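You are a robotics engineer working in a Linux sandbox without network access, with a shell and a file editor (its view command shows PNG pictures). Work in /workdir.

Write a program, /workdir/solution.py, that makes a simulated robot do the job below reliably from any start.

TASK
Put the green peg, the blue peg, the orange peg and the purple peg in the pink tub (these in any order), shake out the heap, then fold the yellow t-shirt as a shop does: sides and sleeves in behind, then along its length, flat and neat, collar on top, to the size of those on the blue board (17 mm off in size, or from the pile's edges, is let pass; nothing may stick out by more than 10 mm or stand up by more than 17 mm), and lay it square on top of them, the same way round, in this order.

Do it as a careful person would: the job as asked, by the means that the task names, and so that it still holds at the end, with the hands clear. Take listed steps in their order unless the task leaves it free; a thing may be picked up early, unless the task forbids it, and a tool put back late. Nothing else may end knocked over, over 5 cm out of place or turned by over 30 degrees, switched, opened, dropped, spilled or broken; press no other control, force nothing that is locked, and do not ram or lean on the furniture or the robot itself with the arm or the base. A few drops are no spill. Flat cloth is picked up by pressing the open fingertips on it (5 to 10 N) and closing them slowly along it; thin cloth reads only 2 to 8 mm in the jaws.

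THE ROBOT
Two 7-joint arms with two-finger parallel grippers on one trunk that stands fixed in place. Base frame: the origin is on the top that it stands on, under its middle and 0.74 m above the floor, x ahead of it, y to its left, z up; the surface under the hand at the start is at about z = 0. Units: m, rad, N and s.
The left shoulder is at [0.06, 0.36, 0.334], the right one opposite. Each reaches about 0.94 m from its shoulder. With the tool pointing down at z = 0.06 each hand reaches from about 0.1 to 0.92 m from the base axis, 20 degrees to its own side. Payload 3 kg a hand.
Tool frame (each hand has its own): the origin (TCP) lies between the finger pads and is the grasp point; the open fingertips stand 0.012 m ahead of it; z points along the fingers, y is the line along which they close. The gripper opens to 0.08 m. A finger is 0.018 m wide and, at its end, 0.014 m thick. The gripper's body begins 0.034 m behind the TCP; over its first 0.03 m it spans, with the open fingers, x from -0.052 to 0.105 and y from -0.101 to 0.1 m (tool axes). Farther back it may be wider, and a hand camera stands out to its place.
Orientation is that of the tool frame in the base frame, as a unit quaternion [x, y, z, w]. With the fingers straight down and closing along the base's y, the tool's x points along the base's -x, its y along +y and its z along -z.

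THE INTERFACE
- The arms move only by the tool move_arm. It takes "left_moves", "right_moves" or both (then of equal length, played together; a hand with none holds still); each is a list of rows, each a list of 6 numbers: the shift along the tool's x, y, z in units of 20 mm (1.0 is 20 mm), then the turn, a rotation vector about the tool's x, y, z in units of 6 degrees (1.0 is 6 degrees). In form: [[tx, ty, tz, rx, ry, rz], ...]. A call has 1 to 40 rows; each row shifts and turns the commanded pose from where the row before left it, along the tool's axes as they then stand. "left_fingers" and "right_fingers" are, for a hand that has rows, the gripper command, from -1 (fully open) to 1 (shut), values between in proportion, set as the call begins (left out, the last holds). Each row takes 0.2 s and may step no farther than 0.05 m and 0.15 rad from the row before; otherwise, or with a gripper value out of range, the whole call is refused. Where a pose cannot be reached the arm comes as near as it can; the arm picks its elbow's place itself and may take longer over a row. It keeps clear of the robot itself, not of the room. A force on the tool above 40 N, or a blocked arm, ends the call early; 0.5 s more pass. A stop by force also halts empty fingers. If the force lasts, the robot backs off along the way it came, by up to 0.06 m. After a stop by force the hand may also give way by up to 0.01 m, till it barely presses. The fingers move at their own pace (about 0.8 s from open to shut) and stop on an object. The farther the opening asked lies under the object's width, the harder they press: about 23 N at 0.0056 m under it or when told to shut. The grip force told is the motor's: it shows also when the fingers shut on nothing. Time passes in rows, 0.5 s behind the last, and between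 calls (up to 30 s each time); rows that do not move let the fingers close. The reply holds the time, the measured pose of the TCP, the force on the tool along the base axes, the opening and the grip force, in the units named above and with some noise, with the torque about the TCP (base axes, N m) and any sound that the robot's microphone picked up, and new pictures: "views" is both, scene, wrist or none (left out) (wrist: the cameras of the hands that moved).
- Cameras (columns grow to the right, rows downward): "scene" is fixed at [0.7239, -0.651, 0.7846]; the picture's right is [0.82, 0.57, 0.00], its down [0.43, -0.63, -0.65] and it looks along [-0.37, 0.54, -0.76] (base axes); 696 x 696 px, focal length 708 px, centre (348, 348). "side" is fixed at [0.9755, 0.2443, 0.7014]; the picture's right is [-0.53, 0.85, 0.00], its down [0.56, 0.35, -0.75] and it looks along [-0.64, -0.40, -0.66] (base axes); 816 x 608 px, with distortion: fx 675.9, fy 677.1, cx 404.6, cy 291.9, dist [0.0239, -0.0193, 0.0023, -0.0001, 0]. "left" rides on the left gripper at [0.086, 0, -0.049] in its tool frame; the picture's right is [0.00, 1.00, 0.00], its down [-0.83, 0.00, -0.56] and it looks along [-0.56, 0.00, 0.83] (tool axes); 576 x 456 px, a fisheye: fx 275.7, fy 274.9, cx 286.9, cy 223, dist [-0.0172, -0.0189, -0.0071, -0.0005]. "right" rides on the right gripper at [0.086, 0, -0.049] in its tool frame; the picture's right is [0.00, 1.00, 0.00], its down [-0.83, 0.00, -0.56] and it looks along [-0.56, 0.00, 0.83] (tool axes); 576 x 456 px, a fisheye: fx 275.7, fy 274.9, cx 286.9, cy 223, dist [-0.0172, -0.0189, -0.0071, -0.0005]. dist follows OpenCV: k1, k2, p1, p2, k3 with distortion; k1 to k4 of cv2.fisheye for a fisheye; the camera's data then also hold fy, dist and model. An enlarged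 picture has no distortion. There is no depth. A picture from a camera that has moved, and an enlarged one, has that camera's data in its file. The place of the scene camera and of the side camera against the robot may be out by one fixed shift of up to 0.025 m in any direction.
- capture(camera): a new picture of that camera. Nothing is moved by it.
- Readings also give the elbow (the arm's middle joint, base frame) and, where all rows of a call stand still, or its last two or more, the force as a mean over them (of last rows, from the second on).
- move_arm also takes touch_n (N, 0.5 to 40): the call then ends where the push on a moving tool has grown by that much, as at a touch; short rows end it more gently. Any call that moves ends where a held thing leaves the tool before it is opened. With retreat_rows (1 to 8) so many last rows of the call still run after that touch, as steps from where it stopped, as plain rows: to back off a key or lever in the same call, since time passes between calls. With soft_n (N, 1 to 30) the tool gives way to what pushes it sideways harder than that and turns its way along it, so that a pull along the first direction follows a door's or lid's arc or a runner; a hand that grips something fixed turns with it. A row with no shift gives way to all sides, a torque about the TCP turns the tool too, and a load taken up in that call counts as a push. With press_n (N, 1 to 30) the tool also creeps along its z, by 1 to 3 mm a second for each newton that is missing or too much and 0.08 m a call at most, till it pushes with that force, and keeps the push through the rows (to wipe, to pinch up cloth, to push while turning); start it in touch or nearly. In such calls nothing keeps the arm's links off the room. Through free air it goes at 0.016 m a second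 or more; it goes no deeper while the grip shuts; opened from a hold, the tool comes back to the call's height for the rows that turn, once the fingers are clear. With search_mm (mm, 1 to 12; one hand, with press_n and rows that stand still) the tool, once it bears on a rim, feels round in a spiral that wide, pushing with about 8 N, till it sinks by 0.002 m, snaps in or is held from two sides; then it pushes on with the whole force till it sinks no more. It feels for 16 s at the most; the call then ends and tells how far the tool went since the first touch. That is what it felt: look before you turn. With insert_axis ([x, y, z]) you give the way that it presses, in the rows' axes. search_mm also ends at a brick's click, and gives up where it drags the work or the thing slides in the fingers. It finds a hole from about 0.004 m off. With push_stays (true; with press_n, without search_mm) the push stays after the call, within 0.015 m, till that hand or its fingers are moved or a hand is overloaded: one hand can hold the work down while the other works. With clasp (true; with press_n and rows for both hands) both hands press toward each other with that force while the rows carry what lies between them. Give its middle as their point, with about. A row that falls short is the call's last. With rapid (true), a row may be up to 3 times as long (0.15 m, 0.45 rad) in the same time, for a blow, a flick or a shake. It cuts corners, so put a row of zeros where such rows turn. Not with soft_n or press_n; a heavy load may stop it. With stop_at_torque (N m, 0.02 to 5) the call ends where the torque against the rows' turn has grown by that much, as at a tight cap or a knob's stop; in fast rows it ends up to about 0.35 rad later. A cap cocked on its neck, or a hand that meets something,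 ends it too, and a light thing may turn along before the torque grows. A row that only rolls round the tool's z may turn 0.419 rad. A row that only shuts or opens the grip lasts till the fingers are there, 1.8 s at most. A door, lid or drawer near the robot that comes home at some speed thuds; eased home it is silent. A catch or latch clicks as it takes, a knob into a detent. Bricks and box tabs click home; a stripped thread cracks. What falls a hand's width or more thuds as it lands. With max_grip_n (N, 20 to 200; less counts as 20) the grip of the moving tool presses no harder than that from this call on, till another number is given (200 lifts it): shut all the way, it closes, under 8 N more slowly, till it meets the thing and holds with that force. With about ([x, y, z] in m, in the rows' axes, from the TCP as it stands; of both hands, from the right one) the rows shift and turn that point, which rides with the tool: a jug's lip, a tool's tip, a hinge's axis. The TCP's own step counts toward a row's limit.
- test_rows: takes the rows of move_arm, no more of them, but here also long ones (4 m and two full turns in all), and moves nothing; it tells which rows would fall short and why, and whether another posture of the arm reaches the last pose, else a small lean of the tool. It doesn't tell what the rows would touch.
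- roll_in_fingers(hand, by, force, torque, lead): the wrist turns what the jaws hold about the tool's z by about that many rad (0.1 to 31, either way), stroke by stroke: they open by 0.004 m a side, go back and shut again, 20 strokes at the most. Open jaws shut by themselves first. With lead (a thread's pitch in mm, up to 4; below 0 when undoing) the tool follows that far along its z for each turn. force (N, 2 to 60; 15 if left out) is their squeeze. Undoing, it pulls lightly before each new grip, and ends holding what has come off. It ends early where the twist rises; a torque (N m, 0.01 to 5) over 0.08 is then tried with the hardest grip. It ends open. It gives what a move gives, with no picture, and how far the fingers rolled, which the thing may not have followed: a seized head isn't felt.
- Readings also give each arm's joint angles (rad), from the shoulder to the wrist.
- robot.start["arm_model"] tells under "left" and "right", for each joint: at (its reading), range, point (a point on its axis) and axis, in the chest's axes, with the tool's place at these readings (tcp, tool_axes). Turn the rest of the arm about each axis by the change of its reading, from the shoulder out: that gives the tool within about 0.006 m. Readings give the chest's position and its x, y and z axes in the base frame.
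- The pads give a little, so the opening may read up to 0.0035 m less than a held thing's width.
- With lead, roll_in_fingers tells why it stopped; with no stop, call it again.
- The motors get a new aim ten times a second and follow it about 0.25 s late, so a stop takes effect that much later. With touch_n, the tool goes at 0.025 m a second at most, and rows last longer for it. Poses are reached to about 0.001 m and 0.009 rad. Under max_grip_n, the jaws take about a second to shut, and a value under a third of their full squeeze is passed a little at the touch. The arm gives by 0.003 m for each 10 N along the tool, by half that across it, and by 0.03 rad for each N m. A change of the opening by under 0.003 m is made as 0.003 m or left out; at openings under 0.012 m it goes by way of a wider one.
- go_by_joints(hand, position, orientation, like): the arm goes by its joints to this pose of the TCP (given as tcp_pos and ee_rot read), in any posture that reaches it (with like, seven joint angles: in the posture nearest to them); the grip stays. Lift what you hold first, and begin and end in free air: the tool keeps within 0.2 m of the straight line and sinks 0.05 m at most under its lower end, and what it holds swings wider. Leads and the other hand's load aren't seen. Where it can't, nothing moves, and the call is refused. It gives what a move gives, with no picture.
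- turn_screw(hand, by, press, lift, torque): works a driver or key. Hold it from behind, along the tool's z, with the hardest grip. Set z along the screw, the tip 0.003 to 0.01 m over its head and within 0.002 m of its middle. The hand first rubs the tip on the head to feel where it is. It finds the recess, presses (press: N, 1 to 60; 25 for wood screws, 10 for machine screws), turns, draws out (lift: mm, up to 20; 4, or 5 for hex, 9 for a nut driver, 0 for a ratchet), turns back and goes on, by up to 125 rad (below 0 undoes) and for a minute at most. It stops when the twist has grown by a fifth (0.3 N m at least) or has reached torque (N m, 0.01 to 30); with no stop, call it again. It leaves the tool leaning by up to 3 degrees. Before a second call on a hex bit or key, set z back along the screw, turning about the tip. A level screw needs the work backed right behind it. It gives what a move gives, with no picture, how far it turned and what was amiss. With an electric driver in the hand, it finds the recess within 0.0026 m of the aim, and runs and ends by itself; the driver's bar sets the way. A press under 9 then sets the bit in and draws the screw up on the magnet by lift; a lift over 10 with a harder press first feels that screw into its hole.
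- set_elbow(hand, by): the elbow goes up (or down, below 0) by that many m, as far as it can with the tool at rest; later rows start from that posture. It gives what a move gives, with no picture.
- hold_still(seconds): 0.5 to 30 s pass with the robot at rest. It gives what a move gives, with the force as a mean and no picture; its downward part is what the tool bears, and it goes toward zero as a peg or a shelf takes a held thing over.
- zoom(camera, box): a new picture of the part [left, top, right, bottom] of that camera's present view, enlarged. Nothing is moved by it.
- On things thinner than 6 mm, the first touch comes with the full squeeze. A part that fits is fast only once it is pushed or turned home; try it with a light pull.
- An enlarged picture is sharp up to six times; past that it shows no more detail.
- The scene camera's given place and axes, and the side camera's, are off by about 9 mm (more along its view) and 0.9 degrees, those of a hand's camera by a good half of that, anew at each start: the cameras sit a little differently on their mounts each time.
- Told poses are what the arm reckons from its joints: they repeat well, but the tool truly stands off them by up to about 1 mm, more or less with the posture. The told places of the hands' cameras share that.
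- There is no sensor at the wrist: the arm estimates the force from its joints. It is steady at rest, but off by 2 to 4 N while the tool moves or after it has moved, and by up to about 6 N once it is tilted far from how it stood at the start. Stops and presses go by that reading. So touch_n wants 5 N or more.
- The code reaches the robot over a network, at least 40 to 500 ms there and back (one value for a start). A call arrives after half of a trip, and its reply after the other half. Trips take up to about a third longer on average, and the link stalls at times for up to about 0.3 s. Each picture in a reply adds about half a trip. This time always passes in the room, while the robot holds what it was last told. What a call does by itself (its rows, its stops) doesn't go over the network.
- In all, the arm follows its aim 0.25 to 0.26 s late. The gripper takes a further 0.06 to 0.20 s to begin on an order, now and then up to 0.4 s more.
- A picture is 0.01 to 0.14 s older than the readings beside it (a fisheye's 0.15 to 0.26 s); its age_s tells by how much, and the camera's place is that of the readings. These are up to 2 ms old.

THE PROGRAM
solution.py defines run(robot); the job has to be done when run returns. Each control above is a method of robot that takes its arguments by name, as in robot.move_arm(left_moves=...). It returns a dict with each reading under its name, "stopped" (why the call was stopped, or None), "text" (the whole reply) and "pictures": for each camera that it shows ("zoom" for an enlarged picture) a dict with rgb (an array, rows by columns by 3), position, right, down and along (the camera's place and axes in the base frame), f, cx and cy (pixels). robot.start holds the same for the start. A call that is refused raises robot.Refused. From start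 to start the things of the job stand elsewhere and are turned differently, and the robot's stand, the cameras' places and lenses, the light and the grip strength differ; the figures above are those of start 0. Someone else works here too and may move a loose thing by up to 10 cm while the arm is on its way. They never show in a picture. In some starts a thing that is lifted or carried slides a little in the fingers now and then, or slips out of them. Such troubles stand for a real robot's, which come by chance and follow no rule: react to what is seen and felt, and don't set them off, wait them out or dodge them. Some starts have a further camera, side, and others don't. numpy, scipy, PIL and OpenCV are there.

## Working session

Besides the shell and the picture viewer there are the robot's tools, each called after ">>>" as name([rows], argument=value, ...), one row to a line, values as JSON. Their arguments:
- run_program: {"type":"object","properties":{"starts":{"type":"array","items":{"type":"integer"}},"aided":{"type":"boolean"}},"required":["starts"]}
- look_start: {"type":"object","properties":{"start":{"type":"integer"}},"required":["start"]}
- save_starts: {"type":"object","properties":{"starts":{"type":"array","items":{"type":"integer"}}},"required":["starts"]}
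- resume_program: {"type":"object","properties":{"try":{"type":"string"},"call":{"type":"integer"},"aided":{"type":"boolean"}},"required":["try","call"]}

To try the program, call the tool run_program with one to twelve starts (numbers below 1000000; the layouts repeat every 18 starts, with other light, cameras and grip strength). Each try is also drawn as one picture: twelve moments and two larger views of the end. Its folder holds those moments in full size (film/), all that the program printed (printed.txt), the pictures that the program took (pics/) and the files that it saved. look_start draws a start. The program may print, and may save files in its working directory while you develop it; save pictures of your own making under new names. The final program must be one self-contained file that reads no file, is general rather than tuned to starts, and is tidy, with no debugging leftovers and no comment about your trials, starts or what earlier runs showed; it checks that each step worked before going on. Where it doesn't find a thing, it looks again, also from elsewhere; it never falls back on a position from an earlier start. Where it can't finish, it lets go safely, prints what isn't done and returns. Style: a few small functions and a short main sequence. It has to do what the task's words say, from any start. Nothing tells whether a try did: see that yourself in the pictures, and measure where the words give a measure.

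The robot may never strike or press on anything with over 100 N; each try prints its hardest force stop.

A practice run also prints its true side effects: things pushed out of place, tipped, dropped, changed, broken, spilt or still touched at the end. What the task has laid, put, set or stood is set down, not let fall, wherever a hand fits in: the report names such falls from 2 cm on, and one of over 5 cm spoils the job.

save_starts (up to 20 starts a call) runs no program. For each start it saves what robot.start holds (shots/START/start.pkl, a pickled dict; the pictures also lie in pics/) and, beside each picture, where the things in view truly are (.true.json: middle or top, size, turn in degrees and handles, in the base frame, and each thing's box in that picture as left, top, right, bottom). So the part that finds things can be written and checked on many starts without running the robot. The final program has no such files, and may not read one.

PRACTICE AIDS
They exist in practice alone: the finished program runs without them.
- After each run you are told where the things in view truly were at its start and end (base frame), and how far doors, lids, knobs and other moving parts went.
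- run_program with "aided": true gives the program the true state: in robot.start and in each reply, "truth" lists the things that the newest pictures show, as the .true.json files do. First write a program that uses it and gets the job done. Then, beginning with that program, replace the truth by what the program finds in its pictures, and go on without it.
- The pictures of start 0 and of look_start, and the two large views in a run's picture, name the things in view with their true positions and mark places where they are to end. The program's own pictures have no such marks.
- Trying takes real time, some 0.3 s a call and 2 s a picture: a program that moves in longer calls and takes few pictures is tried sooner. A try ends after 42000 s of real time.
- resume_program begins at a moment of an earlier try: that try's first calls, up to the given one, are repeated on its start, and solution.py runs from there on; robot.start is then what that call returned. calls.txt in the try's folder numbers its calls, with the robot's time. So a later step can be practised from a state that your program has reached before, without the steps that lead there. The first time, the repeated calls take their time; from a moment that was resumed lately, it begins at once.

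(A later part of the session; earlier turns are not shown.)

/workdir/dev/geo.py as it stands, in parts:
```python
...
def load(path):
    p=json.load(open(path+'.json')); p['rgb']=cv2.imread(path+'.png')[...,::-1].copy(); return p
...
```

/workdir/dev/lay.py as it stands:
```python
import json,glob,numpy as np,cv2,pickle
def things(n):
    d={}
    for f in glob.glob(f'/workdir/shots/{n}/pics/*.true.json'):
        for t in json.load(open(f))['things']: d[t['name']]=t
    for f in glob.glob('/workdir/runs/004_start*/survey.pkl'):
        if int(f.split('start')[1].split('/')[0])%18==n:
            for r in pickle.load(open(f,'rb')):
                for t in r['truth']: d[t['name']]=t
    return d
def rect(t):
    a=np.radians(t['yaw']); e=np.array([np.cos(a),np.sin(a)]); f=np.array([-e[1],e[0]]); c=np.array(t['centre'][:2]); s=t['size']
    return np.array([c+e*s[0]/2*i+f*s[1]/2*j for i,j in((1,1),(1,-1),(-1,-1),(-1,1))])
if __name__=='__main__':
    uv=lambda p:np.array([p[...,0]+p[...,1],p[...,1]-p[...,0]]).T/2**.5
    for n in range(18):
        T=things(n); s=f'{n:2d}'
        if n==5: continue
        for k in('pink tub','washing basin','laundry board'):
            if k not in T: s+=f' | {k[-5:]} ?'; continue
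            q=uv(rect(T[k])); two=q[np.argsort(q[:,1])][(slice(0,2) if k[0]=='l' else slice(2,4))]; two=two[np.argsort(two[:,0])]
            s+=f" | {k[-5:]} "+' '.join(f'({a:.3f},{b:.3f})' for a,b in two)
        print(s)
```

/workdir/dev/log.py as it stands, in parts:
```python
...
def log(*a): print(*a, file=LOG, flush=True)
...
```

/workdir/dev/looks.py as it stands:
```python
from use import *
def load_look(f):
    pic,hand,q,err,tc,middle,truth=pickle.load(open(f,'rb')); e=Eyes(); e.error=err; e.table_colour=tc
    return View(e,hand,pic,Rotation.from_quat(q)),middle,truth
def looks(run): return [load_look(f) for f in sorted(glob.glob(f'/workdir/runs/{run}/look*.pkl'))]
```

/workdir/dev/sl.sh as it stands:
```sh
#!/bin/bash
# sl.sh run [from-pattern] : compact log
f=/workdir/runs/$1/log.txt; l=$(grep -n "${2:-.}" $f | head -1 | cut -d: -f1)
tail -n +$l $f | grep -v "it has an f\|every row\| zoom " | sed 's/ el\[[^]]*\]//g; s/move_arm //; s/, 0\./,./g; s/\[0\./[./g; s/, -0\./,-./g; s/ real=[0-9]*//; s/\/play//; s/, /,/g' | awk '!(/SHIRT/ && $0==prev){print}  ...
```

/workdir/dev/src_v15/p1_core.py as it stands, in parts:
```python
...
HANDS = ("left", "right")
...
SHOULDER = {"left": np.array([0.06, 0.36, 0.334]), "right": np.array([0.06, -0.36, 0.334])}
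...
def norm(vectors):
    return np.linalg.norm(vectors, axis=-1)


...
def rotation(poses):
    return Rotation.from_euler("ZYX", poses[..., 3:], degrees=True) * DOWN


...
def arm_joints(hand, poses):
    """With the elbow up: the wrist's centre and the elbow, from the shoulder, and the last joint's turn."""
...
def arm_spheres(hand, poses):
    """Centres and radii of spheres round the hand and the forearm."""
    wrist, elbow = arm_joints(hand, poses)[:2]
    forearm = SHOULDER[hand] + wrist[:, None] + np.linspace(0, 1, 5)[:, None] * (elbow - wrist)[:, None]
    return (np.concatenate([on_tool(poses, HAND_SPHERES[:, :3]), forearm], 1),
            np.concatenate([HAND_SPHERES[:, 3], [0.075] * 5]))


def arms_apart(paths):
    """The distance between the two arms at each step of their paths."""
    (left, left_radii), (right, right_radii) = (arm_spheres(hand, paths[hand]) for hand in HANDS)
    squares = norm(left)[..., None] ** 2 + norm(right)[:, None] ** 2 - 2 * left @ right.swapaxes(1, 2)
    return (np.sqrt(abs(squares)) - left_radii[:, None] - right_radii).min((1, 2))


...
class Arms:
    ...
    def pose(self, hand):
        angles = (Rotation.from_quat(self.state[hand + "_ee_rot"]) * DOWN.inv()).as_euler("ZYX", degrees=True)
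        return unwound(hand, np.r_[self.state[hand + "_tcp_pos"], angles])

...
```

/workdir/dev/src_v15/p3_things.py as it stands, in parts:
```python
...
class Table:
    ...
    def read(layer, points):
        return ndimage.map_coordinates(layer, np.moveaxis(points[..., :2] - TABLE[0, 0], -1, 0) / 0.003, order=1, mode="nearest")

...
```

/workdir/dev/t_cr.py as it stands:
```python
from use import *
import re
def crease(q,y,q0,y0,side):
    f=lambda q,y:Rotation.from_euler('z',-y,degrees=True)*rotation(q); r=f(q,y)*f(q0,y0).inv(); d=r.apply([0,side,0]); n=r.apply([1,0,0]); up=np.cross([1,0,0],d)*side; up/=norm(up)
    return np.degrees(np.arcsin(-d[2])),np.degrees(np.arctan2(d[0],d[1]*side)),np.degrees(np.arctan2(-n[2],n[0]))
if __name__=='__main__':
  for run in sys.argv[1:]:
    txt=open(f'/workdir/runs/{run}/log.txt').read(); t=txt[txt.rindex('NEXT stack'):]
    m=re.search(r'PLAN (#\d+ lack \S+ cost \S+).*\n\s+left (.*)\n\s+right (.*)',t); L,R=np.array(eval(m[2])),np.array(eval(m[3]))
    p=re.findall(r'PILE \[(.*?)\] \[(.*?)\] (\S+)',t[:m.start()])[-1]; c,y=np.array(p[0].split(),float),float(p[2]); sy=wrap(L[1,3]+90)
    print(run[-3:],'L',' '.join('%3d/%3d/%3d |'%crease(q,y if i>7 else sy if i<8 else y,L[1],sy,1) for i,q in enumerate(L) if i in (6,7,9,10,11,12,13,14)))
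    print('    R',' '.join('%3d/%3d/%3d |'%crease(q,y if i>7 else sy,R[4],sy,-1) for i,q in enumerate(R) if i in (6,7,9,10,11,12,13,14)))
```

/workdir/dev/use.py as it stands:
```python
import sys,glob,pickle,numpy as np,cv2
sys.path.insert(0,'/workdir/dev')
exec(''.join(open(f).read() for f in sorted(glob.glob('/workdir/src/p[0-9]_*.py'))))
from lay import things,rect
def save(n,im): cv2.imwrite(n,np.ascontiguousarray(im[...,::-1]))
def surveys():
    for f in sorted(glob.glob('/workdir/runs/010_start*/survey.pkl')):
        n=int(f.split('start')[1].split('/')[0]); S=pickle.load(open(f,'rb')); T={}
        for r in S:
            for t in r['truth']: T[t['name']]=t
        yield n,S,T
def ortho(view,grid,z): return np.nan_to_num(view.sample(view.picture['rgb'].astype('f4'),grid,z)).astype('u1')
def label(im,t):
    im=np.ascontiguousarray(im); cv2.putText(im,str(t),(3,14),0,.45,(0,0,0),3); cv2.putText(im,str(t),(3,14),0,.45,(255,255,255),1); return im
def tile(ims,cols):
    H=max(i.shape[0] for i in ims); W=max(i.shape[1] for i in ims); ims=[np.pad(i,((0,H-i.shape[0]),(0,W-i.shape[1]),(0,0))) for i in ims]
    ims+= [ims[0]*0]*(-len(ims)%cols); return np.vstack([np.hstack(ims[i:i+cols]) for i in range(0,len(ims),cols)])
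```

```bash
cd /workdir/dev; cat > t_j.py <<'E'
import sys,re
# joints of both arms through the stack
for run in sys.argv[1:]:
    txt=open(f'/workdir/runs/{run}/log.txt').read(); txt=txt[txt.index('NEXT stack'):]; txt=txt[:txt.index('let_go')] if 'let_go' in txt else txt[:txt.index('pat/') if 'pat/' in txt else None]
    lines=[l for l in txt.split('\n') if re.match(r'\d+ move_arm',l) and ('stack/' in l or 'ready/' in l) and 'shut' not in l and 'shove' not in l]
    print('==',run,'L%d'%(int(run.split('start')[1])%18))
    for h in 'lr':
        print('  ',h,' '.join(m.replace(' ','').replace('0.','.') for l in lines for m in re.findall(r'\| %s\d+ .*? el(\[.*?\])'%h,l)))
E
python3 t_j.py 035_start{343,356,347,344,352,355,357,358,359,381,386,389} 033_start{325,338} 031_start311; python3 - <<'E'
import pickle,glob
s=pickle.load(open(sorted(glob.glob('/workdir/shots/*/start.pkl'))[0],'rb'))
import pprint; pprint.pprint(s['arm_model'],width=220,compact=True)
E
```

```text
== 035_start343 L1
   l [.2,.8,.8,1.8,-.3,1.5,.5] [.2,.8,.8,1.8,-.3,1.5,.5] [.2,.9,.7,1.8,-.4,1.4,.5] [.1,.6,.7,2.4,-2.1,.5,2.1] [-1.4,1.7,2.2,3.0,-.6,1.5,1.1]
   r [-.3,.5,.5,1.9,.1,1.1,-2.3] [-.3,.5,.5,1.8,.1,1.1,-2.3] [-.2,.4,.7,2.4,.3,.7,-2.2] [-.0,.6,.6,2.3,.1,.5,-2.2] [-.4,-.2,1.3,2.4,1.2,1.4,-2.3]
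== 035_start356 L14
   l [.4,.8,.7,1.8,-.3,1.5,.4] [.4,.9,.6,1.7,-.4,1.4,.4] [.2,.6,.6,2.3,-2.3,.3,2.1] [-1.2,1.7,2.2,3.0,-.5,1.5,1.0]
   r [-.2,.3,.3,2.2,.3,1.0,-2.4] [.0,.2,.5,2.6,.6,.6,-2.3] [.1,.5,.5,2.5,.5,.4,-2.3] [.1,-.6,.9,2.7,1.7,1.4,-2.2]
== 035_start347 L5
   l [.8,.3,-.3,2.3,-.7,1.0,-.5] [.8,.6,-.3,2.3,-.7,.9,-.5] [-.7,.6,.8,2.6,-.1,.1,-1.5] [-.6,-.2,.4,2.3,-.3,1.4,-2.0]
   r [-.1,.1,.6,2.5,.8,.4,-1.7] [.5,.6,.4,2.1,.3,.2,-1.1] [.5,.8,.4,2.0,.3,.1,-1.1] [1.0,.7,.3,1.5,.8,-.2,-.9]
== 035_start344 L2
   l [.6,.8,.3,1.5,-.3,1.7,.1] [.6,1.0,.3,1.5,-.3,1.5,.1] [.9,.6,-.2,2.4,-.5,-.4,.3] [.3,-1.1,.4,2.9,.5,1.8,-.7] [-.3,-.0,.5,2.9,.3,.8,-.9] [-.3,-.3,.4,2.8,.3,1.2,-1.0] [-.9,-.5,-.0,2.6,-.0,1.0,-.9] [-.9,-.5,-.0,2.6,.0,1.0,-.9] [-.9,-.5,-.0,2.6,-.0,1.0,-.9] [.1,-.5,.8,3.0,.5,.7,-.5]
   r [.0,.3,-.0,2.1,.4,1.0,-2.4] [.2,.3,.2,2.4,.6,.6,-2.3] [.2,.5,.3,2.4,.7,.5,-2.4] [.4,-.4,.7,2.6,1.6,1.0,-2.2] [.5,.8,.5,1.9,.8,.9,-2.0] [.5,.7,.5,1.8,.7,1.0,-1.8] [1.0,.3,.2,2.2,-.1,.6,-.9] [1.0,.3,.2,2.2,-.1,.6,-.9] [1.0,.3,.2,2.2,-.1,.6,-.9] [-.0,-.5,-.5,2.6,-.3,1.1,-.6]
== 035_start352 L10
   l [.6,.8,.4,1.6,-.4,1.6,.0] [.6,.9,.4,1.5,-.4,1.5,.1] [.9,.6,-.2,2.4,-.8,-.4,.4] [.1,-1.2,.4,2.9,.7,1.9,-.7] [-.4,-.0,.6,2.9,.3,.8,-.9] [-.4,-.3,.5,2.8,.3,1.2,-1.0] [-.9,-.5,.0,2.6,.0,1.0,-.9] [-.9,-.5,.0,2.6,.0,1.0,-.9] [-.9,-.5,.0,2.6,.0,1.0,-.9]
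   r [-.1,.2,-.0,2.4,.5,.9,-2.4] [.2,.2,.3,2.6,.8,.5,-2.2] [.2,.4,.3,2.5,.9,.4,-2.4] [.3,-.4,.7,2.6,1.6,1.1,-2.2] [.5,.8,.5,1.9,.8,.9,-2.0] [.4,.7,.5,1.7,.7,1.1,-1.9] [.9,.3,.2,2.3,-.1,.6,-1.0] [1.0,.3,.2,2.3,-.1,.6,-1.0] [1.0,.3,.2,2.3,-.1,.6,-1.0]
== 035_start355 L13
   l [.2,.8,.7,1.7,-.4,1.6,.3] [.3,.9,.6,1.7,-.4,1.5,.3] [.2,.6,.5,2.3,-2.3,.2,2.0] [.4,-1.1,.9,2.7,.3,1.7,.3] [-.9,-.1,.8,3.0,.6,.9,-.7] [-.8,-.7,.6,3.0,.6,1.3,-1.0] [-1.3,-.5,.4,2.6,.2,1.1,-1.1] [-1.3,-.5,.4,2.6,.2,1.1,-1.1] [-1.3,-.5,.4,2.6,.2,1.1,-1.1] [-1.3,-.5,.4,2.6,.2,1.1,-1.1]
   r [.1,.3,.0,2.0,.4,1.0,-2.4] [.3,.3,.2,2.4,.6,.7,-2.3] [.3,.5,.3,2.4,.7,.5,-2.4] [.3,.2,.6,2.1,.9,1.4,-2.3] [.6,1.1,.5,1.3,.6,1.2,-2.0] [.8,1.1,.4,1.0,.4,1.5,-1.8] [1.1,.4,.1,2.0,-.1,.7,-1.6] [1.1,.4,.1,2.0,-.1,.7,-1.6] [1.1,.4,.1,2.0,-.1,.7,-1.6] [1.6,.5,-.4,2.0,.3,.7,1.4]
== 035_start357 L15
   l [.5,.8,.4,1.6,-.2,1.6,.2] [.5,.9,.4,1.6,-.2,1.5,.2] [1.3,.7,-.5,2.4,-.5,-.5,.8] [.3,-1.2,.3,3.0,.7,1.6,-.0] [-.6,-.1,.6,3.0,.7,.9,-.8] [-.6,-.6,.5,3.0,.6,1.3,-.9] [-1.1,-.5,.2,2.6,.1,1.0,-1.0] [-1.1,-.5,.2,2.6,.1,1.0,-1.0] [-1.1,-.5,.2,2.6,.1,1.0,-1.0] [-1.1,-.5,.2,2.6,.1,1.0,-1.0]
   r [-.5,.5,.6,2.0,.1,1.0,-2.3] [-.3,.4,.8,2.4,.2,.6,-2.1] [-.2,.6,.6,2.4,.1,.4,-2.1] [-.4,.3,1.4,2.2,.7,1.2,-2.2] [.4,1.2,.7,1.3,.4,1.2,-2.0] [.6,1.2,.7,1.0,.2,1.5,-1.7] [.7,.4,.4,2.0,-.3,.7,-1.4] [.7,.4,.4,2.0,-.3,.7,-1.4] [.7,.4,.4,2.0,-.3,.7,-1.4] [1.2,.4,-.1,2.0,.0,.7,1.5]
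== 035_start358 L16
   l [.2,.9,.7,1.7,-.3,1.6,.5] [.2,1.0,.7,1.6,-.4,1.5,.5] [.2,.6,.5,2.2,-2.1,.3,2.1] [.1,-1.3,.5,3.0,.8,1.8,-.2] [-.7,-.2,.9,3.0,.7,.9,-.9] [-.7,-.7,.7,3.0,.6,1.3,-1.0] [-1.3,-.5,.4,2.6,.2,1.1,-1.1] [-1.3,-.5,.4,2.6,.2,1.1,-1.1] [-1.3,-.5,.4,2.6,.2,1.1,-1.1] [-1.3,-.5,.4,2.6,.2,1.1,-1.1]
   r [.2,.6,-.0,1.7,.3,1.2,-2.5] [.4,.3,.2,2.3,.5,.8,-2.4] [.3,.6,.2,2.2,.5,.6,-2.5] [.3,.0,.5,2.3,1.1,1.3,-2.3] [.7,1.0,.3,1.4,.8,1.3,-2.2] [.8,1.1,.3,.9,.6,1.6,-1.9] [1.2,.4,-.0,2.0,.0,.7,-1.6] [1.2,.4,-.0,2.0,.0,.7,-1.6] [1.2,.4,-.0,2.0,.0,.7,-1.6] [1.7,.5,-.6,2.0,.4,.7,1.3]
== 035_start359 L17
   l [.4,.8,.5,1.7,-.3,1.6,.2] [.4,.9,.5,1.6,-.3,1.5,.2] [1.3,.7,-.6,2.4,-.8,-.5,.9] [.3,-1.0,.4,2.9,.5,2.0,-1.1] [-.3,-.0,.6,2.9,.2,.8,-1.0] [-.3,-.3,.6,2.8,.2,1.2,-1.0] [-.9,-.5,.0,2.6,.0,1.0,-.9] [-.9,-.5,.0,2.6,.0,1.0,-.9] [-.9,-.5,.0,2.6,.0,1.0,-.9] [.2,-.5,.9,2.9,.5,.8,-.6]
   r [.1,.4,.0,1.9,.4,1.1,-2.4] [.3,.3,.2,2.3,.6,.7,-2.3] [.3,.5,.3,2.3,.6,.5,-2.4] [.4,-.6,.9,2.7,2.0,.9,-2.1] [.3,.7,.7,2.1,1.1,.6,-2.1] [.3,.5,.7,2.1,.9,.8,-1.9] [.9,.2,.3,2.3,-.1,.6,-.6] [1.0,.2,.3,2.3,-.1,.6,-.6] [1.0,.2,.3,2.3,-.1,.6,-.6] [-.1,-.5,-.5,2.6,-.3,1.1,-.6]
== 035_start381 L3
   l [.5,.7,.4,1.7,-.2,1.5,.3] [.6,.9,.4,1.7,-.2,1.4,.3] [1.6,.7,-.6,2.5,-.5,-.6,.8] [.8,-1.2,.2,3.0,.6,1.7,-.3] [-.0,-.1,.6,3.0,.4,.8,-.9] [-.0,-.4,.5,2.9,.4,1.2,-1.0] [-.8,-.5,-.1,2.6,-.0,1.0,-.9] [-.8,-.5,-.1,2.6,-.0,1.0,-.9] [-.8,-.5,-.1,2.6,-.0,1.0,-.9]
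   r [-.1,.3,.2,2.2,.3,1.0,-2.4] [.1,.2,.4,2.6,.6,.6,-2.3] [.1,.4,.4,2.5,.5,.3,-2.3] [.4,-.9,.9,2.9,2.0,1.2,-2.0] [-1.3,-.8,2.1,2.2,1.8,1.6,-2.4] [-1.2,-.7,2.0,2.2,1.7,1.6,-2.2] [-.4,-.6,1.8,2.4,.9,.8,-1.4] [-.8,-.2,2.1,2.5,.3,.6,-1.0] [-.8,-.2,2.1,2.5,.3,.6,-1.0]
== 035_start386 L8
   l [.5,.7,.5,1.7,-.2,1.6,.3] [.5,.9,.5,1.7,-.2,1.4,.3] [1.6,.7,-.7,2.5,-.7,-.5,1.0] [.6,-1.2,.4,3.0,.7,1.8,-.5] [.1,-.0,.5,2.9,.4,.8,-.9] [-.0,-.3,.4,2.8,.4,1.2,-.9] [-.7,-.5,-.1,2.6,-.1,1.0,-.8] [-.7,-.5,-.1,2.6,-.1,1.0,-.8] [-.7,-.5,-.1,2.6,-.1,1.0,-.8]
   r [-.1,.3,.1,2.1,.3,1.0,-2.5] [.2,.2,.4,2.5,.6,.6,-2.4] [.2,.4,.3,2.5,.6,.4,-2.4] [.5,-.8,.8,2.9,1.9,1.1,-2.0] [.1,.6,.8,2.3,1.2,.5,-2.3] [.1,.4,.9,2.3,1.1,.7,-2.0] [.7,.1,.6,2.5,-.1,.5,-.7] [.7,.1,.6,2.5,-.1,.5,-.7] [.7,.1,.6,2.5,-.1,.6,-.7]
== 035_start389 L11
   l [.3,.8,.6,1.7,-.3,1.6,.4] [.4,1.0,.6,1.6,-.3,1.4,.4] [.5,.6,.3,2.2,-2.1,.2,2.1] [.5,-.9,.9,2.7,.3,1.6,.4] [-.9,.1,.7,3.0,.5,1.0,-.4] [-.7,-.7,.7,3.0,.6,1.4,-.9] [-1.3,-.5,.3,2.6,.2,1.1,-1.1] [-1.3,-.5,.3,2.6,.2,1.1,-1.1] [-1.3,-.5,.3,2.6,.2,1.0,-1.1] [-1.3,-.5,.3,2.6,.2,1.1,-1.1]
   r [.1,.6,-.0,1.6,.5,1.5,-2.6] [.3,.3,.1,2.3,.6,.8,-2.5] [.4,.5,.1,2.3,.6,.6,-2.5] [.3,.2,.6,2.2,1.1,1.5,-2.4] [.6,.8,.5,1.8,1.2,.8,-2.4] [.7,1.2,.4,1.0,.6,1.7,-2.0] [1.1,.3,.1,2.1,-.0,.7,-1.6] [1.1,.3,.1,2.1,-.0,.7,-1.6] [1.1,.3,.1,2.1,-.0,.7,-1.6] [1.6,.4,-.4,2.1,.2,.7,1.4]
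== 033_start325 L1
   l [.0,.8,.9,2.0,-.4,1.3,.5] [.6,.8,.3,1.8,-.1,1.3,.3] [1.1,.5,-.2,2.5,-.6,-.1,.7] [.9,-.9,.6,2.8,.1,1.6,.5] [1.3,-.7,-1.7,3.0,-.6,1.0,.1] [.7,-.9,-1.1,3.0,-.5,1.3,-.1] [.3,-1.0,-1.0,2.5,-.8,1.4,-.2]
   r [-.1,.4,.4,2.1,.4,1.1,-2.4] [.0,.3,.5,2.4,.5,.7,-2.4] [.1,.5,.4,2.3,.4,.5,-2.3] [.1,.5,.4,2.3,.4,.5,-2.3] [.0,-.1,.9,2.4,1.1,1.3,-2.3] [.5,1.0,.6,1.6,.7,1.0,-2.0] [.7,1.1,.5,1.0,.3,1.6,-1.7] [1.0,.4,.3,2.1,-.1,.7,-1.3]
== 033_start338 L14
   l [.4,.6,.6,1.9,-.2,1.4,.3] [.5,.9,.5,1.8,-.3,1.3,.3] [.8,.5,.1,2.4,-.9,.1,.9] [1.0,-1.2,.7,2.9,.3,1.6,.2] [-.5,-.1,.9,3.0,.5,.9,-.8] [-.5,-.5,.8,2.9,.4,1.3,-.9] [-1.1,-.5,.2,2.6,.1,1.0,-1.0] [-1.1,-.5,.2,2.6,.1,1.0,-1.0] [-1.1,-.5,.2,2.6,.1,1.0,-1.0] [-1.1,-.5,.2,2.6,.1,1.0,-1.0]
   r [-.2,.3,.3,2.2,.5,1.2,-2.5] [-.0,.3,.4,2.5,.7,.8,-2.5] [.1,.5,.4,2.5,.6,.4,-2.4] [.0,-.5,.9,2.8,1.8,1.5,-2.4] [.4,.8,.6,1.9,.8,1.0,-2.2] [.3,.7,.6,1.8,.7,1.2,-2.0] [.9,.2,.3,2.3,-.1,.6,-1.0] [.9,.2,.4,2.4,-.1,.6,-1.0] [.9,.2,.3,2.4,-.1,.6,-1.0] [1.1,.2,.1,2.3,.2,.6,1.8]
== 031_start311 L5
   l [-.1,.3,.6,2.4,-.9,1.0,-.4] [.1,.6,.4,2.3,-1.1,1.1,-.2] [-.7,.6,.7,2.6,-.9,.2,-.8] [-1.9,.6,1.9,2.2,-.8,1.7,-1.6] [-.9,.9,1.0,1.8,-1.2,1.5,-1.2] [-.8,.9,1.1,1.7,-1.1,1.7,-1.3] [-1.7,.8,1.6,2.6,-1.1,1.0,-1.2]
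   r [.8,.2,-.1,2.4,1.2,.4,-1.8] [1.0,.5,-.0,2.1,1.1,.3,-1.6] [.9,.7,.0,2.0,1.2,.2,-1.7] [.9,.9,.7,1.1,1.8,-.4,-2.3] [.9,1.2,-.0,1.0,1.3,.6,-1.4] [.8,1.1,-.0,.9,1.1,.9,-1.3] [.0,-.6,-.6,2.6,-.4,1.1,-.6]
{'left': {'at': [0.48799, 0.23928, 0.08762, 1.91218, -0.02496, 0.991, 0.58783],
          'axis': [[0.0, 0.0, -1.0], [0.4689, 0.8833, 0.0], [-0.2094, 0.1111, -0.9715], [0.5422, 0.84, -0.0207], [-0.6967, 0.4632, 0.5477], [0.5537, 0.8327, 0.0001], [-0.0002, 0.0001, 1.0]],
          'point': [[0.06, 0.36, 0.0], [0.06, 0.36, 0.0], [0.1262, 0.3249, 0.307], [0.1933, 0.2811, 0.2875], [0.4996, 0.0799, 0.1462], [0.4996, 0.0799, 0.1462], [0.5729, 0.0311, 0.0393]],
          'range': [[-2.86234, 2.86234], [-1.72788, 1.72788], [-2.86234, 2.86234], [0.10472, 3.03687], [-2.86234, 2.86234], [-0.57596, 3.12414], [-3.64774, 2.07694]],
          'slides': [False, False, False, False, False, False, False],
          'tcp': [0.5729, 0.0311, -0.0607],
          'tool_axes': [[-1.0, -0.001, -0.0002], [-0.001, 1.0, -0.0001], [0.0002, -0.0001, -1.0]]},
 'right': {'at': [-0.03142, -0.65642, 0.06824, 2.77839, 0.048, 1.01892, -0.00279],
           'axis': [[0.0, 0.0, 1.0], [0.0314, 0.9995, 0.0], [-0.61, 0.0191, 0.7922], [-0.0228, 0.9989, -0.0416], [0.8516, -0.0025, -0.5241], [0.0024, 1.0, -0.0008], [0.0002, -0.0008, -1.0]],
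           'point': [[0.06, -0.36, 0.0], [0.06, -0.36, 0.0], [-0.1328, -0.354, 0.2504], [-0.0674, -0.3504, 0.3006], [0.3028, -0.3474, 0.1695], [0.3028, -0.3474, 0.1695], [0.3908, -0.3477, 0.0625]],
           'range': [[-2.86234, 2.86234], [-1.72788, 1.72788], [-2.86234, 2.86234], [0.10472, 3.03687], [-2.86234, 2.86234], [-0.57596, 3.12414], [-3.64774, 2.07694]],
           'slides': [False, False, False, False, False, False, False],
           'tcp': [0.3909, -0.3478, -0.0375],
           'tool_axes': [[-1.0, -0.0004, -0.0002], [-0.0004, 1.0, -0.0008], [0.0002, -0.0008, -1.0]]}}
```

```bash
cd /workdir/dev; export OMP_NUM_THREADS=1; head -c 600 ../runs/035_start347/calls.txt; echo; sed -n 108p ../runs/035_start347/calls.txt | cut -c1-400; cat t_d5.py; cat > t_k.py <<'E'
from use import *
import pickle,glob
M=pickle.load(open(sorted(glob.glob('/workdir/shots/*/start.pkl'))[0],'rb'))['arm_model']
def fk(h,q):
    m=M[h]; R=Rotation.identity(); t=np.zeros(3); pts=[]
    for i in range(7):
        p=R.apply(m['point'][i])+t; a=R.apply(m['axis'][i]); pts.append(p+[0,0,.334]); r=Rotation.from_rotvec(a*(q[i]-m['at'][i])); R=r*R; t=r.apply(t-p)+p
    return R.apply(m['tcp'])+t+[0,0,.334], R*Rotation.from_matrix(np.array(m['tool_axes']).T), np.array(pts)
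def refine(h,q,pose):
    f=lambda x:np.r_[100*(fk(h,x)[0]-pose[:3]),20*(fk(h,x)[1].inv()*rotation(pose)).as_rotvec(),(x-q)]
    return least_squares(f,q).x
if __name__=='__main__':
  for name,L,ql,R,qr in [('347',[.4452,.5106,.3045,-111,10,-29],[-.6,-.2,.4,2.3,-.3,1.4,-2.0],[.3952,.4008,.2972,69,-59,1],[1.0,.7,.3,1.5,.8,-.2,-.9]),
     ('311',[.4473,.5324,.3049,-112,10,-30],[-1.9,.6,1.9,2.2,-.8,1.7,-1.6],[.3842,.4012,.3008,69,-60,0],[.9,.9,.7,1.1,1.8,-.4,-2.3]),
     ('293',[.4405,.5295,.3049,-108,10,-30],[-1.9,.7,1.9,2.2,-.8,1.8,-1.5],[.3861,.4005,.2993,72,-60,0],[1.2,.7,.1,1.4,1.4,-.1,-1.4]),
     ('381',[.0672,.166,.3042,-67,10,-28],[.8,-1.2,.2,3.0,.6,1.7,-.3],[.1054,.0572,.301,113,-60,2],[.4,-.9,.9,2.9,2.0,1.2,-2.0]),
     ('355',[.1455,.1589,.3045,-24,10,30],[.4,-1.1,.9,2.7,.3,1.7,.3],[.2545,.1194,.3002,156,-60,0],[.3,.2,.6,2.1,.9,1.4,-2.3]),
     ('343',[.1303,.1627,.3042,-35,12,-24],[-1.4,1.7,2.2,3.0,-.6,1.5,1.1],[.214,.1009,.3009,147,-61,0],[-.4,-.2,1.3,2.4,1.2,1.4,-2.3])]:
    P={'left':np.array(L,float),'right':np.array(R,float)}; Q={'left':np.array(ql),'right':np.array(qr)}; S={}
    print(name,'model apart %.3f'%arms_apart({h:P[h][None] for h in HANDS})[0])
    for h in HANDS:
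        q=refine(h,Q[h],P[h]); pts=fk(h,q)[2]; w,e,_=arm_joints(h,P[h][None]); 
        print('  ',h,q.round(2),'elbow',pts[3].round(3),'wrist',pts[4].round(3),'flange',pts[6].round(3),'model e',(e[0]+SHOULDER[h]).round(3),'w',(w[0]+SHOULDER[h]).round(3))
        c,r=arm_spheres(h,P[h][None]); c=c[0].copy(); c[-5:]=np.linspace(pts[4],pts[3],5); S[h]=(c,r)
    D=norm(S['left'][0][:,None]-S['right'][0])-S['left'][1][:,None]-S['right'][1]; k=np.argsort(D.ravel())[:3]
    print('   real-joint spheres',[(np.unravel_index(i,D.shape),D.ravel()[i].round(3)) for i in k])
E
python3 t_k.py 2>&1 | sed 's/np.int64//g; s/np.float64//g'
```

```text
1 2.6 s move_arm
2 6.2 s move_arm
3 10.2 s move_arm
4 15.5 s move_arm
5 19.1 s move_arm
6 28.4 s move_arm
7 29.7 s move_arm
8 31.1 s move_arm
9 32.7 s move_arm
10 35.8 s move_arm
11 37.2 s move_arm
12 39.7 s move_arm
13 41.8 s move_arm
14 45.4 s move_arm
15 46.6 s move_arm
16 48.1 s move_arm
17 49.6 s move_arm
18 52.6 s move_arm
19 54.0 s move_arm
20 56.5 s move_arm
21 58.6 s move_arm
22 62.5 s move_arm
23 63.7 s move_arm
24 65.2 s move_arm
25 66.7 s move_arm
26 70.3 s move_arm
27 71.7 s move_arm
28 73.8 s move_arm
29 75.7 s move_arm
30 78.7 s move_arm
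31 80.0 s move_arm
32 81.4 s move_arm
33 
108 290.1 s move_arm
from t_d4 import *
from t_cr import crease
import use

for k,v in K.items():
    if k.isupper(): setattr(use,k,v)
def case(n):
    import os
    f=f'/tmp/case{n}.pkl'
    if n>17: return real(n)
    pile,tab=layout(n); return strip_of(n,tab),pile,tab
def show(p,strip,pile,tab):
    L,R=p.ways['left'],p.ways['right']; I=interpolate(p.ways); M=margins(tab,I); k=np.unravel_index(M.argmin(),M.shape)
    print('   lack %.3f cost %4.0f'%(p.lack,p.cost),['apart','Lreach','Lbody','Lhead','Rreach','Rbody','Rhead'][k[1]].ljust(6),'%2d/%d'%(k[0],len(M)),'L'+rel(L[1],strip.yaw,1)[3],
       ' '.join('%3d/%3d/%3d|'%crease(L[i],pile.yaw if i>7 else strip.yaw,L[1],strip.yaw,1) for i in (7,9,10,11,12,13,14)),
       'R'+rel(R[4],strip.yaw,-1)[3],' '.join('%d/%d'%crease(R[i],pile.yaw,R[4],strip.yaw,-1)[:2] for i in (9,11,12,13,14)),flush=True)
if __name__=='__main__':
  for n in [int(a) for a in sys.argv[1:] if a.isdigit()]:
    strip,pile,tab=case(n)
    t=time.time(); P=list(stack_plans(tab,strip,pile)); print(n,len(P),'plans %.0f s'%(time.time()-t),'base',((SHOULDER['left'][:2]-pile.middle)@heading(np.array([pile.yaw,pile.yaw+90])).T).round(3),'yaw %.0f'%pile.yaw)
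    for p in [p for p in P if p.lack<0.008][:K.get('show',3)]: show(p,strip,pile,tab)
347 model apart 0.045
   left [-0.61 -0.18  0.4   2.33 -0.35  1.35 -1.98] elbow [0.092 0.343 0.659] wrist [0.447 0.432 0.515] flange [0.485 0.479 0.391] model e [0.088 0.365 0.659] w [0.447 0.429 0.514]
   right [ 1.05  0.72  0.26  1.51  0.78 -0.16 -0.9 ] elbow [ 0.175 -0.116  0.519] wrist [0.26  0.231 0.358] flange [0.366 0.32  0.349] model e [ 0.162 -0.114  0.523] w [0.294 0.203 0.332]
   real-joint spheres [(((11), (0)), (0.045)), (((13), (11)), (0.047)), (((11), (10)), (0.048))]
311 model apart 0.053
   left [-1.93  0.61  1.87  2.24 -0.84  1.69 -1.61] elbow [0.077 0.537 0.608] wrist [0.457 0.483 0.524] flange [0.488 0.5   0.39 ] model e [0.095 0.368 0.659] w [0.452 0.445 0.512]
   right [ 0.88  0.92  0.73  1.06  1.83 -0.41 -2.29] elbow [ 0.203 -0.102  0.475] wrist [0.268 0.284 0.454] flange [0.353 0.32  0.351] model e [ 0.161 -0.116  0.526] w [0.29  0.199 0.329]
   real-joint spheres [(((11), (0)), (0.064)), (((11), (10)), (0.067)), (((10), (7)), (0.07))]
293 model apart 0.057
   left [-1.9   0.69  1.87  2.24 -0.86  1.77 -1.51] elbow [0.076 0.56  0.592] wrist [0.456 0.49  0.526] flange [0.483 0.5   0.39 ] model e [0.094 0.368 0.659] w [0.45  0.447 0.514]
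   right [ 1.18  0.71  0.14  1.4   1.41 -0.07 -1.47] elbow [ 0.152 -0.107  0.519] wrist [0.246 0.253 0.396] flange [0.359 0.318 0.349] model e [ 0.157 -0.115  0.526] w [0.282 0.204 0.334]
   real-joint spheres [(((11), (0)), (0.061)), (((11), (10)), (0.065)), (((10), (7)), (0.066))]
381 model apart 0.039
   left [ 0.8  -1.2   0.21  3.01  0.6   1.66 -0.32] elbow [-0.137  0.54   0.523] wrist [0.115 0.239 0.512] flange [0.116 0.17  0.391] model e [-0.078  0.584  0.528] w [0.128 0.25  0.504]
   right [ 0.39 -0.89  0.91  2.89  1.95  1.19 -1.94] elbow [-0.162 -0.38   0.572] wrist [ 0.101 -0.125  0.433] flange [ 0.142 -0.021  0.351] model e [ 0.044 -0.448  0.648] w [ 0.101 -0.136  0.416]
   real-joint spheres [(((11), (0)), (0.039)), (((10), (7)), (0.042)), (((11), (10)), (0.042))]
355 model apart 0.040
   left [ 0.38 -1.07  0.87  2.74  0.3   1.66  0.26] elbow [-0.197  0.394  0.532] wrist [0.065 0.103 0.507] flange [0.139 0.107 0.39 ] model e [0.031 0.495 0.63 ] w [0.111 0.125 0.524]
   right [ 0.29  0.15  0.6   2.14  0.93  1.38 -2.27] elbow [ 0.158 -0.282  0.636] wrist [ 0.365 -0.004  0.453] flange [0.334 0.084 0.35 ] model e [ 0.141 -0.269  0.637] w [ 0.367 -0.014  0.442]
   real-joint spheres [(((11), (3)), (0.04)), (((10), (8)), (0.043)), (((11), (10)), (0.046))]
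343 model apart 0.027
   left [-1.39  1.72  2.22  3.03 -0.56  1.51  1.12] elbow [0.181 0.663 0.337] wrist [0.216 0.294 0.466] flange [0.169 0.185 0.394] model e [-0.128  0.549  0.523] w [0.149 0.271 0.501]
   right [-0.41 -0.16  1.29  2.36  1.24  1.42 -2.32] elbow [ 0.065 -0.276  0.65 ] wrist [ 0.306 -0.036  0.454] flange [0.287 0.053 0.349] model e [ 0.102 -0.308  0.654] w [ 0.307 -0.052  0.437]
   real-joint spheres [(((11), (10)), (0.027)), (((11), (0)), (0.03)), (((10), (7)), (0.03))]
```

```bash
cd /workdir/dev; export OMP_NUM_THREADS=1; cat t_strip.py t_fold.py; R="035_start389 035_start355 035_start358 035_start344 035_start352 035_start357 035_start359 035_start386 035_start381 035_start343 035_start356 035_start347"; python3 t_strip.py 4 $R; for r in 358 359; do bash sl.sh 035_start$r "NEXT stack" | cut -c1-620 | head -16; done
```

```text
from looks import *
import re
# t_strip.py cols run...  the strip before the stack, and its edges by distance from the collar
def strip_look(run,name='stack'):
    txt=open(f'/workdir/runs/{run}/log.txt').read(); pre=txt[:txt.rindex('NEXT '+name)]; call=int(re.findall(r'\n(\d+) zoom',pre)[-1])
    m=re.search(r'yaw (\S+) len (\S+) middle \[(.*?)\]',txt[len(pre):]); f=[f for f in sorted(glob.glob(f'/workdir/runs/{run}/look*.pkl')) if int(f[-7:-4])>=call][0]
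    return load_look(f)[0],np.array(m[3].split(),float),float(m[1])
if __name__=='__main__':
    ims=[]
    for run in sys.argv[2:]:
        v,c,y=strip_look(run); o=Outline(v,c,y); o.square_up(0.03,0.38); y=o.yaw; a,b=o.along-o.along.min(),o.across-np.median(o.sides(0.03,0.38).mean(1))
        g=grid_about(c,[0.25,0.14],y,0.0009); im=np.ascontiguousarray(ortho(v,g,0.005)[::-1,::-1])
        print(run[-3:],'len %.3f'%a.max(),' '.join('%4d/%3d=%3d'%(*(e:=np.array([b[abs(a-u)<0.004].min(),b[abs(a-u)<0.004].max()])*1000),e[1]-e[0]) for u in (0.04,0.07,0.11,0.16,0.225,0.3,0.36,0.42)))
        ims.append(label(im,run[-3:]))
    save('v/a.jpg',tile(ims,int(sys.argv[1])))
from t_strip import *
# widths at hem/mid for flat, one-side, strip; and edges from the fish's centre line
def fish(v,c,y,z=0.005):
    g=grid_about(c,0.3,y); Y=ndimage.binary_fill_holes(closed(blobs(opened(v.shows(g,z,'yellow')==1,1))[0],3)); m=opened(v.shows(g,z,'yellow')==0,0)&(cv2.erode(Y.astype('u1'),disc(2))>0)
    m=np.any(blobs(m,100)[:3],0); return g[m]
def collar(o,near):
    pts=[]
    for s in (-1,1):
        m=(s*(o.across-near)>0.02)&(s*(o.across-near)<0.09); a=o.along[m]; pts.append(o.across[m][a<a.min()+0.003].mean())
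    return np.mean(pts),pts[1]-pts[0]
if __name__=='__main__':
  T=[]
  for run in sys.argv[1:]:
    row=[]
    for name in ('fold_first_side','fold_second_side','stack'):
        v,c,y=strip_look(run,name); o=Outline(v,c,y); o.square_up(0.03,0.2); F=fish(v,c,o.yaw)@o.axes.T; f=np.mean(np.percentile(F[:,1],[1,99])); fa=F[:,0].mean(); cc,cw=collar(o,f)
        band=lambda u:(lambda b:np.array([b.max(),b.min()]))(o.across[abs(o.along-u)<0.004]); hem=np.percentile(o.along,99.5); top=o.along.min()
        row+=[np.ptp(band(hem-0.03)),np.ptp(band(hem-0.2)),*(band(top+0.235)-f),*(band(top+0.06)-cc)]
    T.append(np.array(row)*1000); print(run[-3:],' | '.join('hem %3d mid %3d  fish %3d %4d collar %3d %4d'%tuple(r) for r in T[-1].round().reshape(3,-1)))
  print('avg',' | '.join('hem %3d mid %3d  fish %3d %4d collar %3d %4d'%tuple(r) for r in np.mean(T,0).round().reshape(3,-1)))
389 len 0.445  -94/ 79=174  -88/ 80=168  -87/ 80=168  -83/ 84=168  -82/ 86=168  -85/ 85=170  -85/ 80=166  -89/ 80=170
355 len 0.448  -97/ 81=178  -94/ 82=176  -89/ 82=172  -84/ 84=168  -83/ 87=170  -84/ 86=170  -86/ 83=170  -91/ 79=170
358 len 0.450  -91/ 84=176  -89/ 84=174  -84/ 81=166  -81/ 82=164  -82/ 81=164  -81/ 82=164  -82/ 81=164  -89/ 84=174
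344 len 0.452  -92/ 84=176  -88/ 83=172  -86/ 85=172  -84/ 85=170  -84/ 85=170  -85/ 84=170  -85/ 84=170  -87/ 88=176
352 len 0.453  -87/ 90=178  -92/ 83=176  -89/ 86=176  -84/ 87=172  -86/ 85=172  -84/ 85=170  -86/ 85=172  -89/ 82=172
357 len 0.446  -92/ 83=176  -86/ 81=168  -85/ 80=166  -82/ 83=166  -83/ 82=166  -82/ 83=166  -81/ 80=162  -86/ 81=168
359 len 0.449  -87/ 84=172  -88/ 83=172  -84/ 81=166  -83/ 84=168  -84/ 85=170  -85/ 85=170  -83/ 84=168  -88/ 83=172
386 len 0.451  -93/ 82=176  -90/ 83=174  -84/ 83=168  -81/ 82=164  -82/ 83=166  -83/ 84=168  -84/ 85=170  -87/ 84=172
381 len 0.445  -98/ 83=182  -93/ 84=178  -89/ 85=174  -84/ 85=170  -83/ 85=168  -85/ 86=172  -85/ 86=172  -94/ 84=178
343 len 0.450  -89/ 83=172  -87/ 84=172  -86/ 84=170  -82/ 85=168  -83/ 84=168  -82/ 83=166  -83/ 84=168  -84/ 83=168
356 len 0.449  -93/ 80=173  -89/ 80=170  -83/ 82=166  -80/ 83=164  -80/ 83=164  -83/ 82=166  -83/ 82=166  -86/ 84=170
347 len 0.447  -92/ 81=174  -91/ 80=172  -88/ 85=174  -86/ 85=172  -85/ 89=174  -85/ 86=172  -86/ 84=170  -94/ 85=180
   NEXT stack yaw 54.5 len 0.448 middle [ 0.425 -0.051] front True Site(hem=array([.563,.126]),yaw=55,middle=array([ 0.43681318,-.05421345]))
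92 look/go/travel t=251.3  | l11 [.3004,.6602,.3208] [0,0,0] F[.1,-.1,.7] g0.0155 0.0 | r11 [.3291,.2383,.3418] [13,22,0] F[-0.5,-1.1,.3] g0.0158 0.0
   PILE [.2397 0.2187] [.228 0.188] 65.8 TRUE None
94 ready/go/travel t=264.2  | l26 [.398,-.0337,.098] [-35,44,0] F[1.2,.3,-2.1] g0.0554 0.2 | r26 [.6554,-.213,.1583] [145,-24,0] F[-1.1,-1.0,-.5] g0.0547 0.0
95 test_rows plan_logged/approach/ready/shortfall t=None 
   PLAN #1 lack 0.000 cost 24 cpu 6.6
       left [[.399,-.034,.1,-35,44,0],[.399,-.034,.012,-35,44,0],[.399,-.034,.022,-35,-22,0],[.399,-.034,.022,-35,-25,0],[.399,-.034,.022,-35,-28,0],[.399,-.034,.06,-35,-24,0],[.399,-.034,.2,-35,6,0],[.387,-.019,.308,-35,10,-15],[.272,.074,.308,-31,10,-21],[.156,.166,.307,-28,10,-21],[.156,.166,.267,-31,14,-16],[.177,.206,.217,-39,21,-12],[.199,.243,.167,-34,29,-31],[.221,.281,.117,-28,22,-36],[.24,.314,.083,-28,18,-29],[.258,.349,.083,-26,14,-27],[.258,.349,.172,-26,13,-25]]
       right [[.657,-.212,.16,145,-24,0],[.657,-.212,.16,145,-24,0],[.657,-.212,.16,145,-24,0],[.468,-.081,.1,145,-24,0],[.468,-.081,.012,145,-24,0],[.468,-.081,.06,145,-29,0],[.468,-.081,.2,145,-60,0],[.476,-.087,.303,145,-60,0],[.364,.009,.303,149,-60,-2],[.251,.105,.303,152,-60,-7],[.251,.105,.263,152,-61,-9],[.272,.145,.213,152,-68,-21],[.292,.186,.164,149,-69,-21],[.311,.226,.115,150,-68,-4],[.328,.262,.081,146,-61,10],[.346,.298,.081,150,-55,15],[.346,.298,.17,151,-55,17]]
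96 stack/nip/follow t=266.1  | l6 [.4006,-.0342,.0192] [-35,44,0] F[-0.9,3.5,12.0] g0.0554 0.1
97 stack/nip/shut t=269.7  | l3 [.401,-.0358,.019] [-35,44,0] F[-0.7,-.7,9.6] g0.0054 23.7
98 fold_shirt/stack/follow t=273.1  | l13 [.3972,-.033,.021] [-34,-28,0] F[-2.8,2.0,11.8] g0.0054 23.5 | r13 [.4666,-.0811,.0997] [146,-24,0] F[-1.0,-1.3,.9] g0.0547 0.1
99 stack/nip/follow t=275.0  | r6 [.4684,-.0811,.0195] [146,-24,0] F[-5.4,-1.6,12.1] g0.0549 0.0
100 stack/nip/shut t=278.2  | r3 [.4692,-.0813,.0193] [145,-24,0] F[-1.6,-.9,10.1] g0.0066 23.8
101 fold_shirt/stack/follow t=283.8  | l25 [.1567,.1682,.3034] [-28,10,-21] F[3.4,-2.5,-.5] g0.0053 22.8 | r25 [.2489,.1058,.2992] [152,-60,-6] F[-3.5,.0,-1.0] g0.0065 23.2
102 stack/lay_down/follow t=287.5  | l15 [.2398,.3133,.0829] [-28,18,-29] F[.9,-.2,.4] g0.0053 22.5 | r15 [.3297,.2614,.0819] [146,-62,10] F[-2.3,-.7,2.6] g0.0065 22.5
103 stack/lay_down/follow t=290.2  | l10 [.2578,.3502,.1711] [-25,13,-25] F[.3,.2,.4] g0.0202 0.0 | r10 [.3451,.2977,.169] [151,-54,17] F[-2.6,-1.8,1.5] g0.0204 0.1
   NEXT stack yaw 42.7 len 0.450 middle [ 0.422 -0.044] front True Site(hem=array([.59 ,.108]),yaw=45,middle=array([ 0.43443651,-.04756349]))
96 look/go/travel t=293.4  | l23 [.3001,.6605,.3193] [0,0,0] F[.8,.5,.6] g0.0156 0.0 | r23 [.2905,.2259,.3417] [16,22,0] F[-0.2,.0,2.3] g0.0156 0.0
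98 go_by_joints see_pile/look_saved/look/untwist t=297.8  right [.3801,-.5804,.3204] [-0.469,-.48,-.127,2.583,-.068,1.037,-.808]
   PILE [.2031 0.2007] [.228 0.188] 22.0 TRUE None
99 ready/go/travel t=304.3  | l22 [.3985,-.0206,.1024] [-47,44,0] F[-0.8,-.2,-1.9] g0.0547 0.0 | r22 [.6176,-.2527,.1597] [133,-24,0] F[.7,.0,1.5] g0.0547 0.0
100 test_rows plan_logged/approach/ready/shortfall t=None 
   PLAN #1 lack 0.000 cost 27 cpu 0.9
       left [[.397,-.02,.1,-47,45,0],[.397,-.02,.012,-47,44,0],[.397,-.02,.022,-47,-20,0],[.397,-.02,.022,-47,-23,0],[.397,-.02,.022,-47,-26,0],[.397,-.02,.06,-47,-19,0],[.397,-.02,.2,-47,8,0],[.388,-.003,.308,-47,10,-15],[.247,.111,.308,-59,10,-23],[.106,.224,.307,-94,8,-42],[.106,.224,.267,-94,7,-42],[.148,.238,.217,-76,10,-42],[.19,.25,.167,-72,17,-30],[.231,.262,.117,-71,16,-28],[.268,.273,.083,-67,16,-29],[.306,.285,.083,-66,16,-29],[.306,.285,.172,-66,16,-30]]
       right [[.618,-.253,.16,133,-24,0],[.618,-.253,.16,133,-24,0],[.618,-.253,.16,133,-24,0],[.459,-.086,.1,133,-24,0],[.459,-.086,.012,133,-24,0],[.459,-.086,.06,133,-32,0],[.459,-.086,.2,133,-60,0],[.466,-.093,.303,133,-60,0],[.301,.007,.303,121,-60,0],[.134,.107,.303,109,-60,0],[.134,.107,.263,109,-60,0],[.176,.121,.213,109,-60,0],[.219,.137,.164,108,-53,10],[.261,.153,.115,108,-52,16],[.298,.168,.081,105,-49,21],[.336,.18,.081,105,-48,22],[.336,.18,.17,105,-48,22]]
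101 stack/nip/follow t=306.5  | l6 [.3983,-.0215,.0188] [-47,44,0] F[-2.7,-.2,8.4] g0.0547 0.1
102 stack/nip/shut t=309.1  | l3 [.3984,-.0223,.019] [-46,44,0] F[-2.4,-2.5,7.3] g0.0065 11.7
103 fold_shirt/stack/follow t=313.7  | l13 [.3967,-.0192,.0206] [-47,-25,0] F[1.3,1.9,5.3] g0.0054 21.0 | r13 [.4601,-.0854,.1009] [133,-24,0] F[.3,-1.0,2.1] g0.0547 0.2
104 stack/nip/follow t=316.1  | r6 [.4598,-.0864,.0189] [133,-23,0] F[-1.8,-.5,10.6] g0.0546 0.0
105 stack/nip/shut t=318.8  | r3 [.4609,-.0862,.0186] [133,-23,0] F[-0.9,-.8,8.9] g0.0068 16.3
106 fold_shirt/stack/follow t=325.9  | l29 [.1046,.222,.305] [-93,8,-41] F[1.0,-2.8,-.6] g0.0049 20.8 | r29 [.1322,.1063,.3011] [109,-60,0] F[-0.2,2.7,1.4] g0.0065 14.4
107 stack/lay_down/follow t=330.7  | l14 [.2672,.2715,.0815] [-67,16,-29] F[.2,-.3,-.3] g0.0048 21.2 | r14 [.2994,.1657,.0809] [105,-49,21] F[-0.4,-.2,2.2] g0.0065 14.4
```

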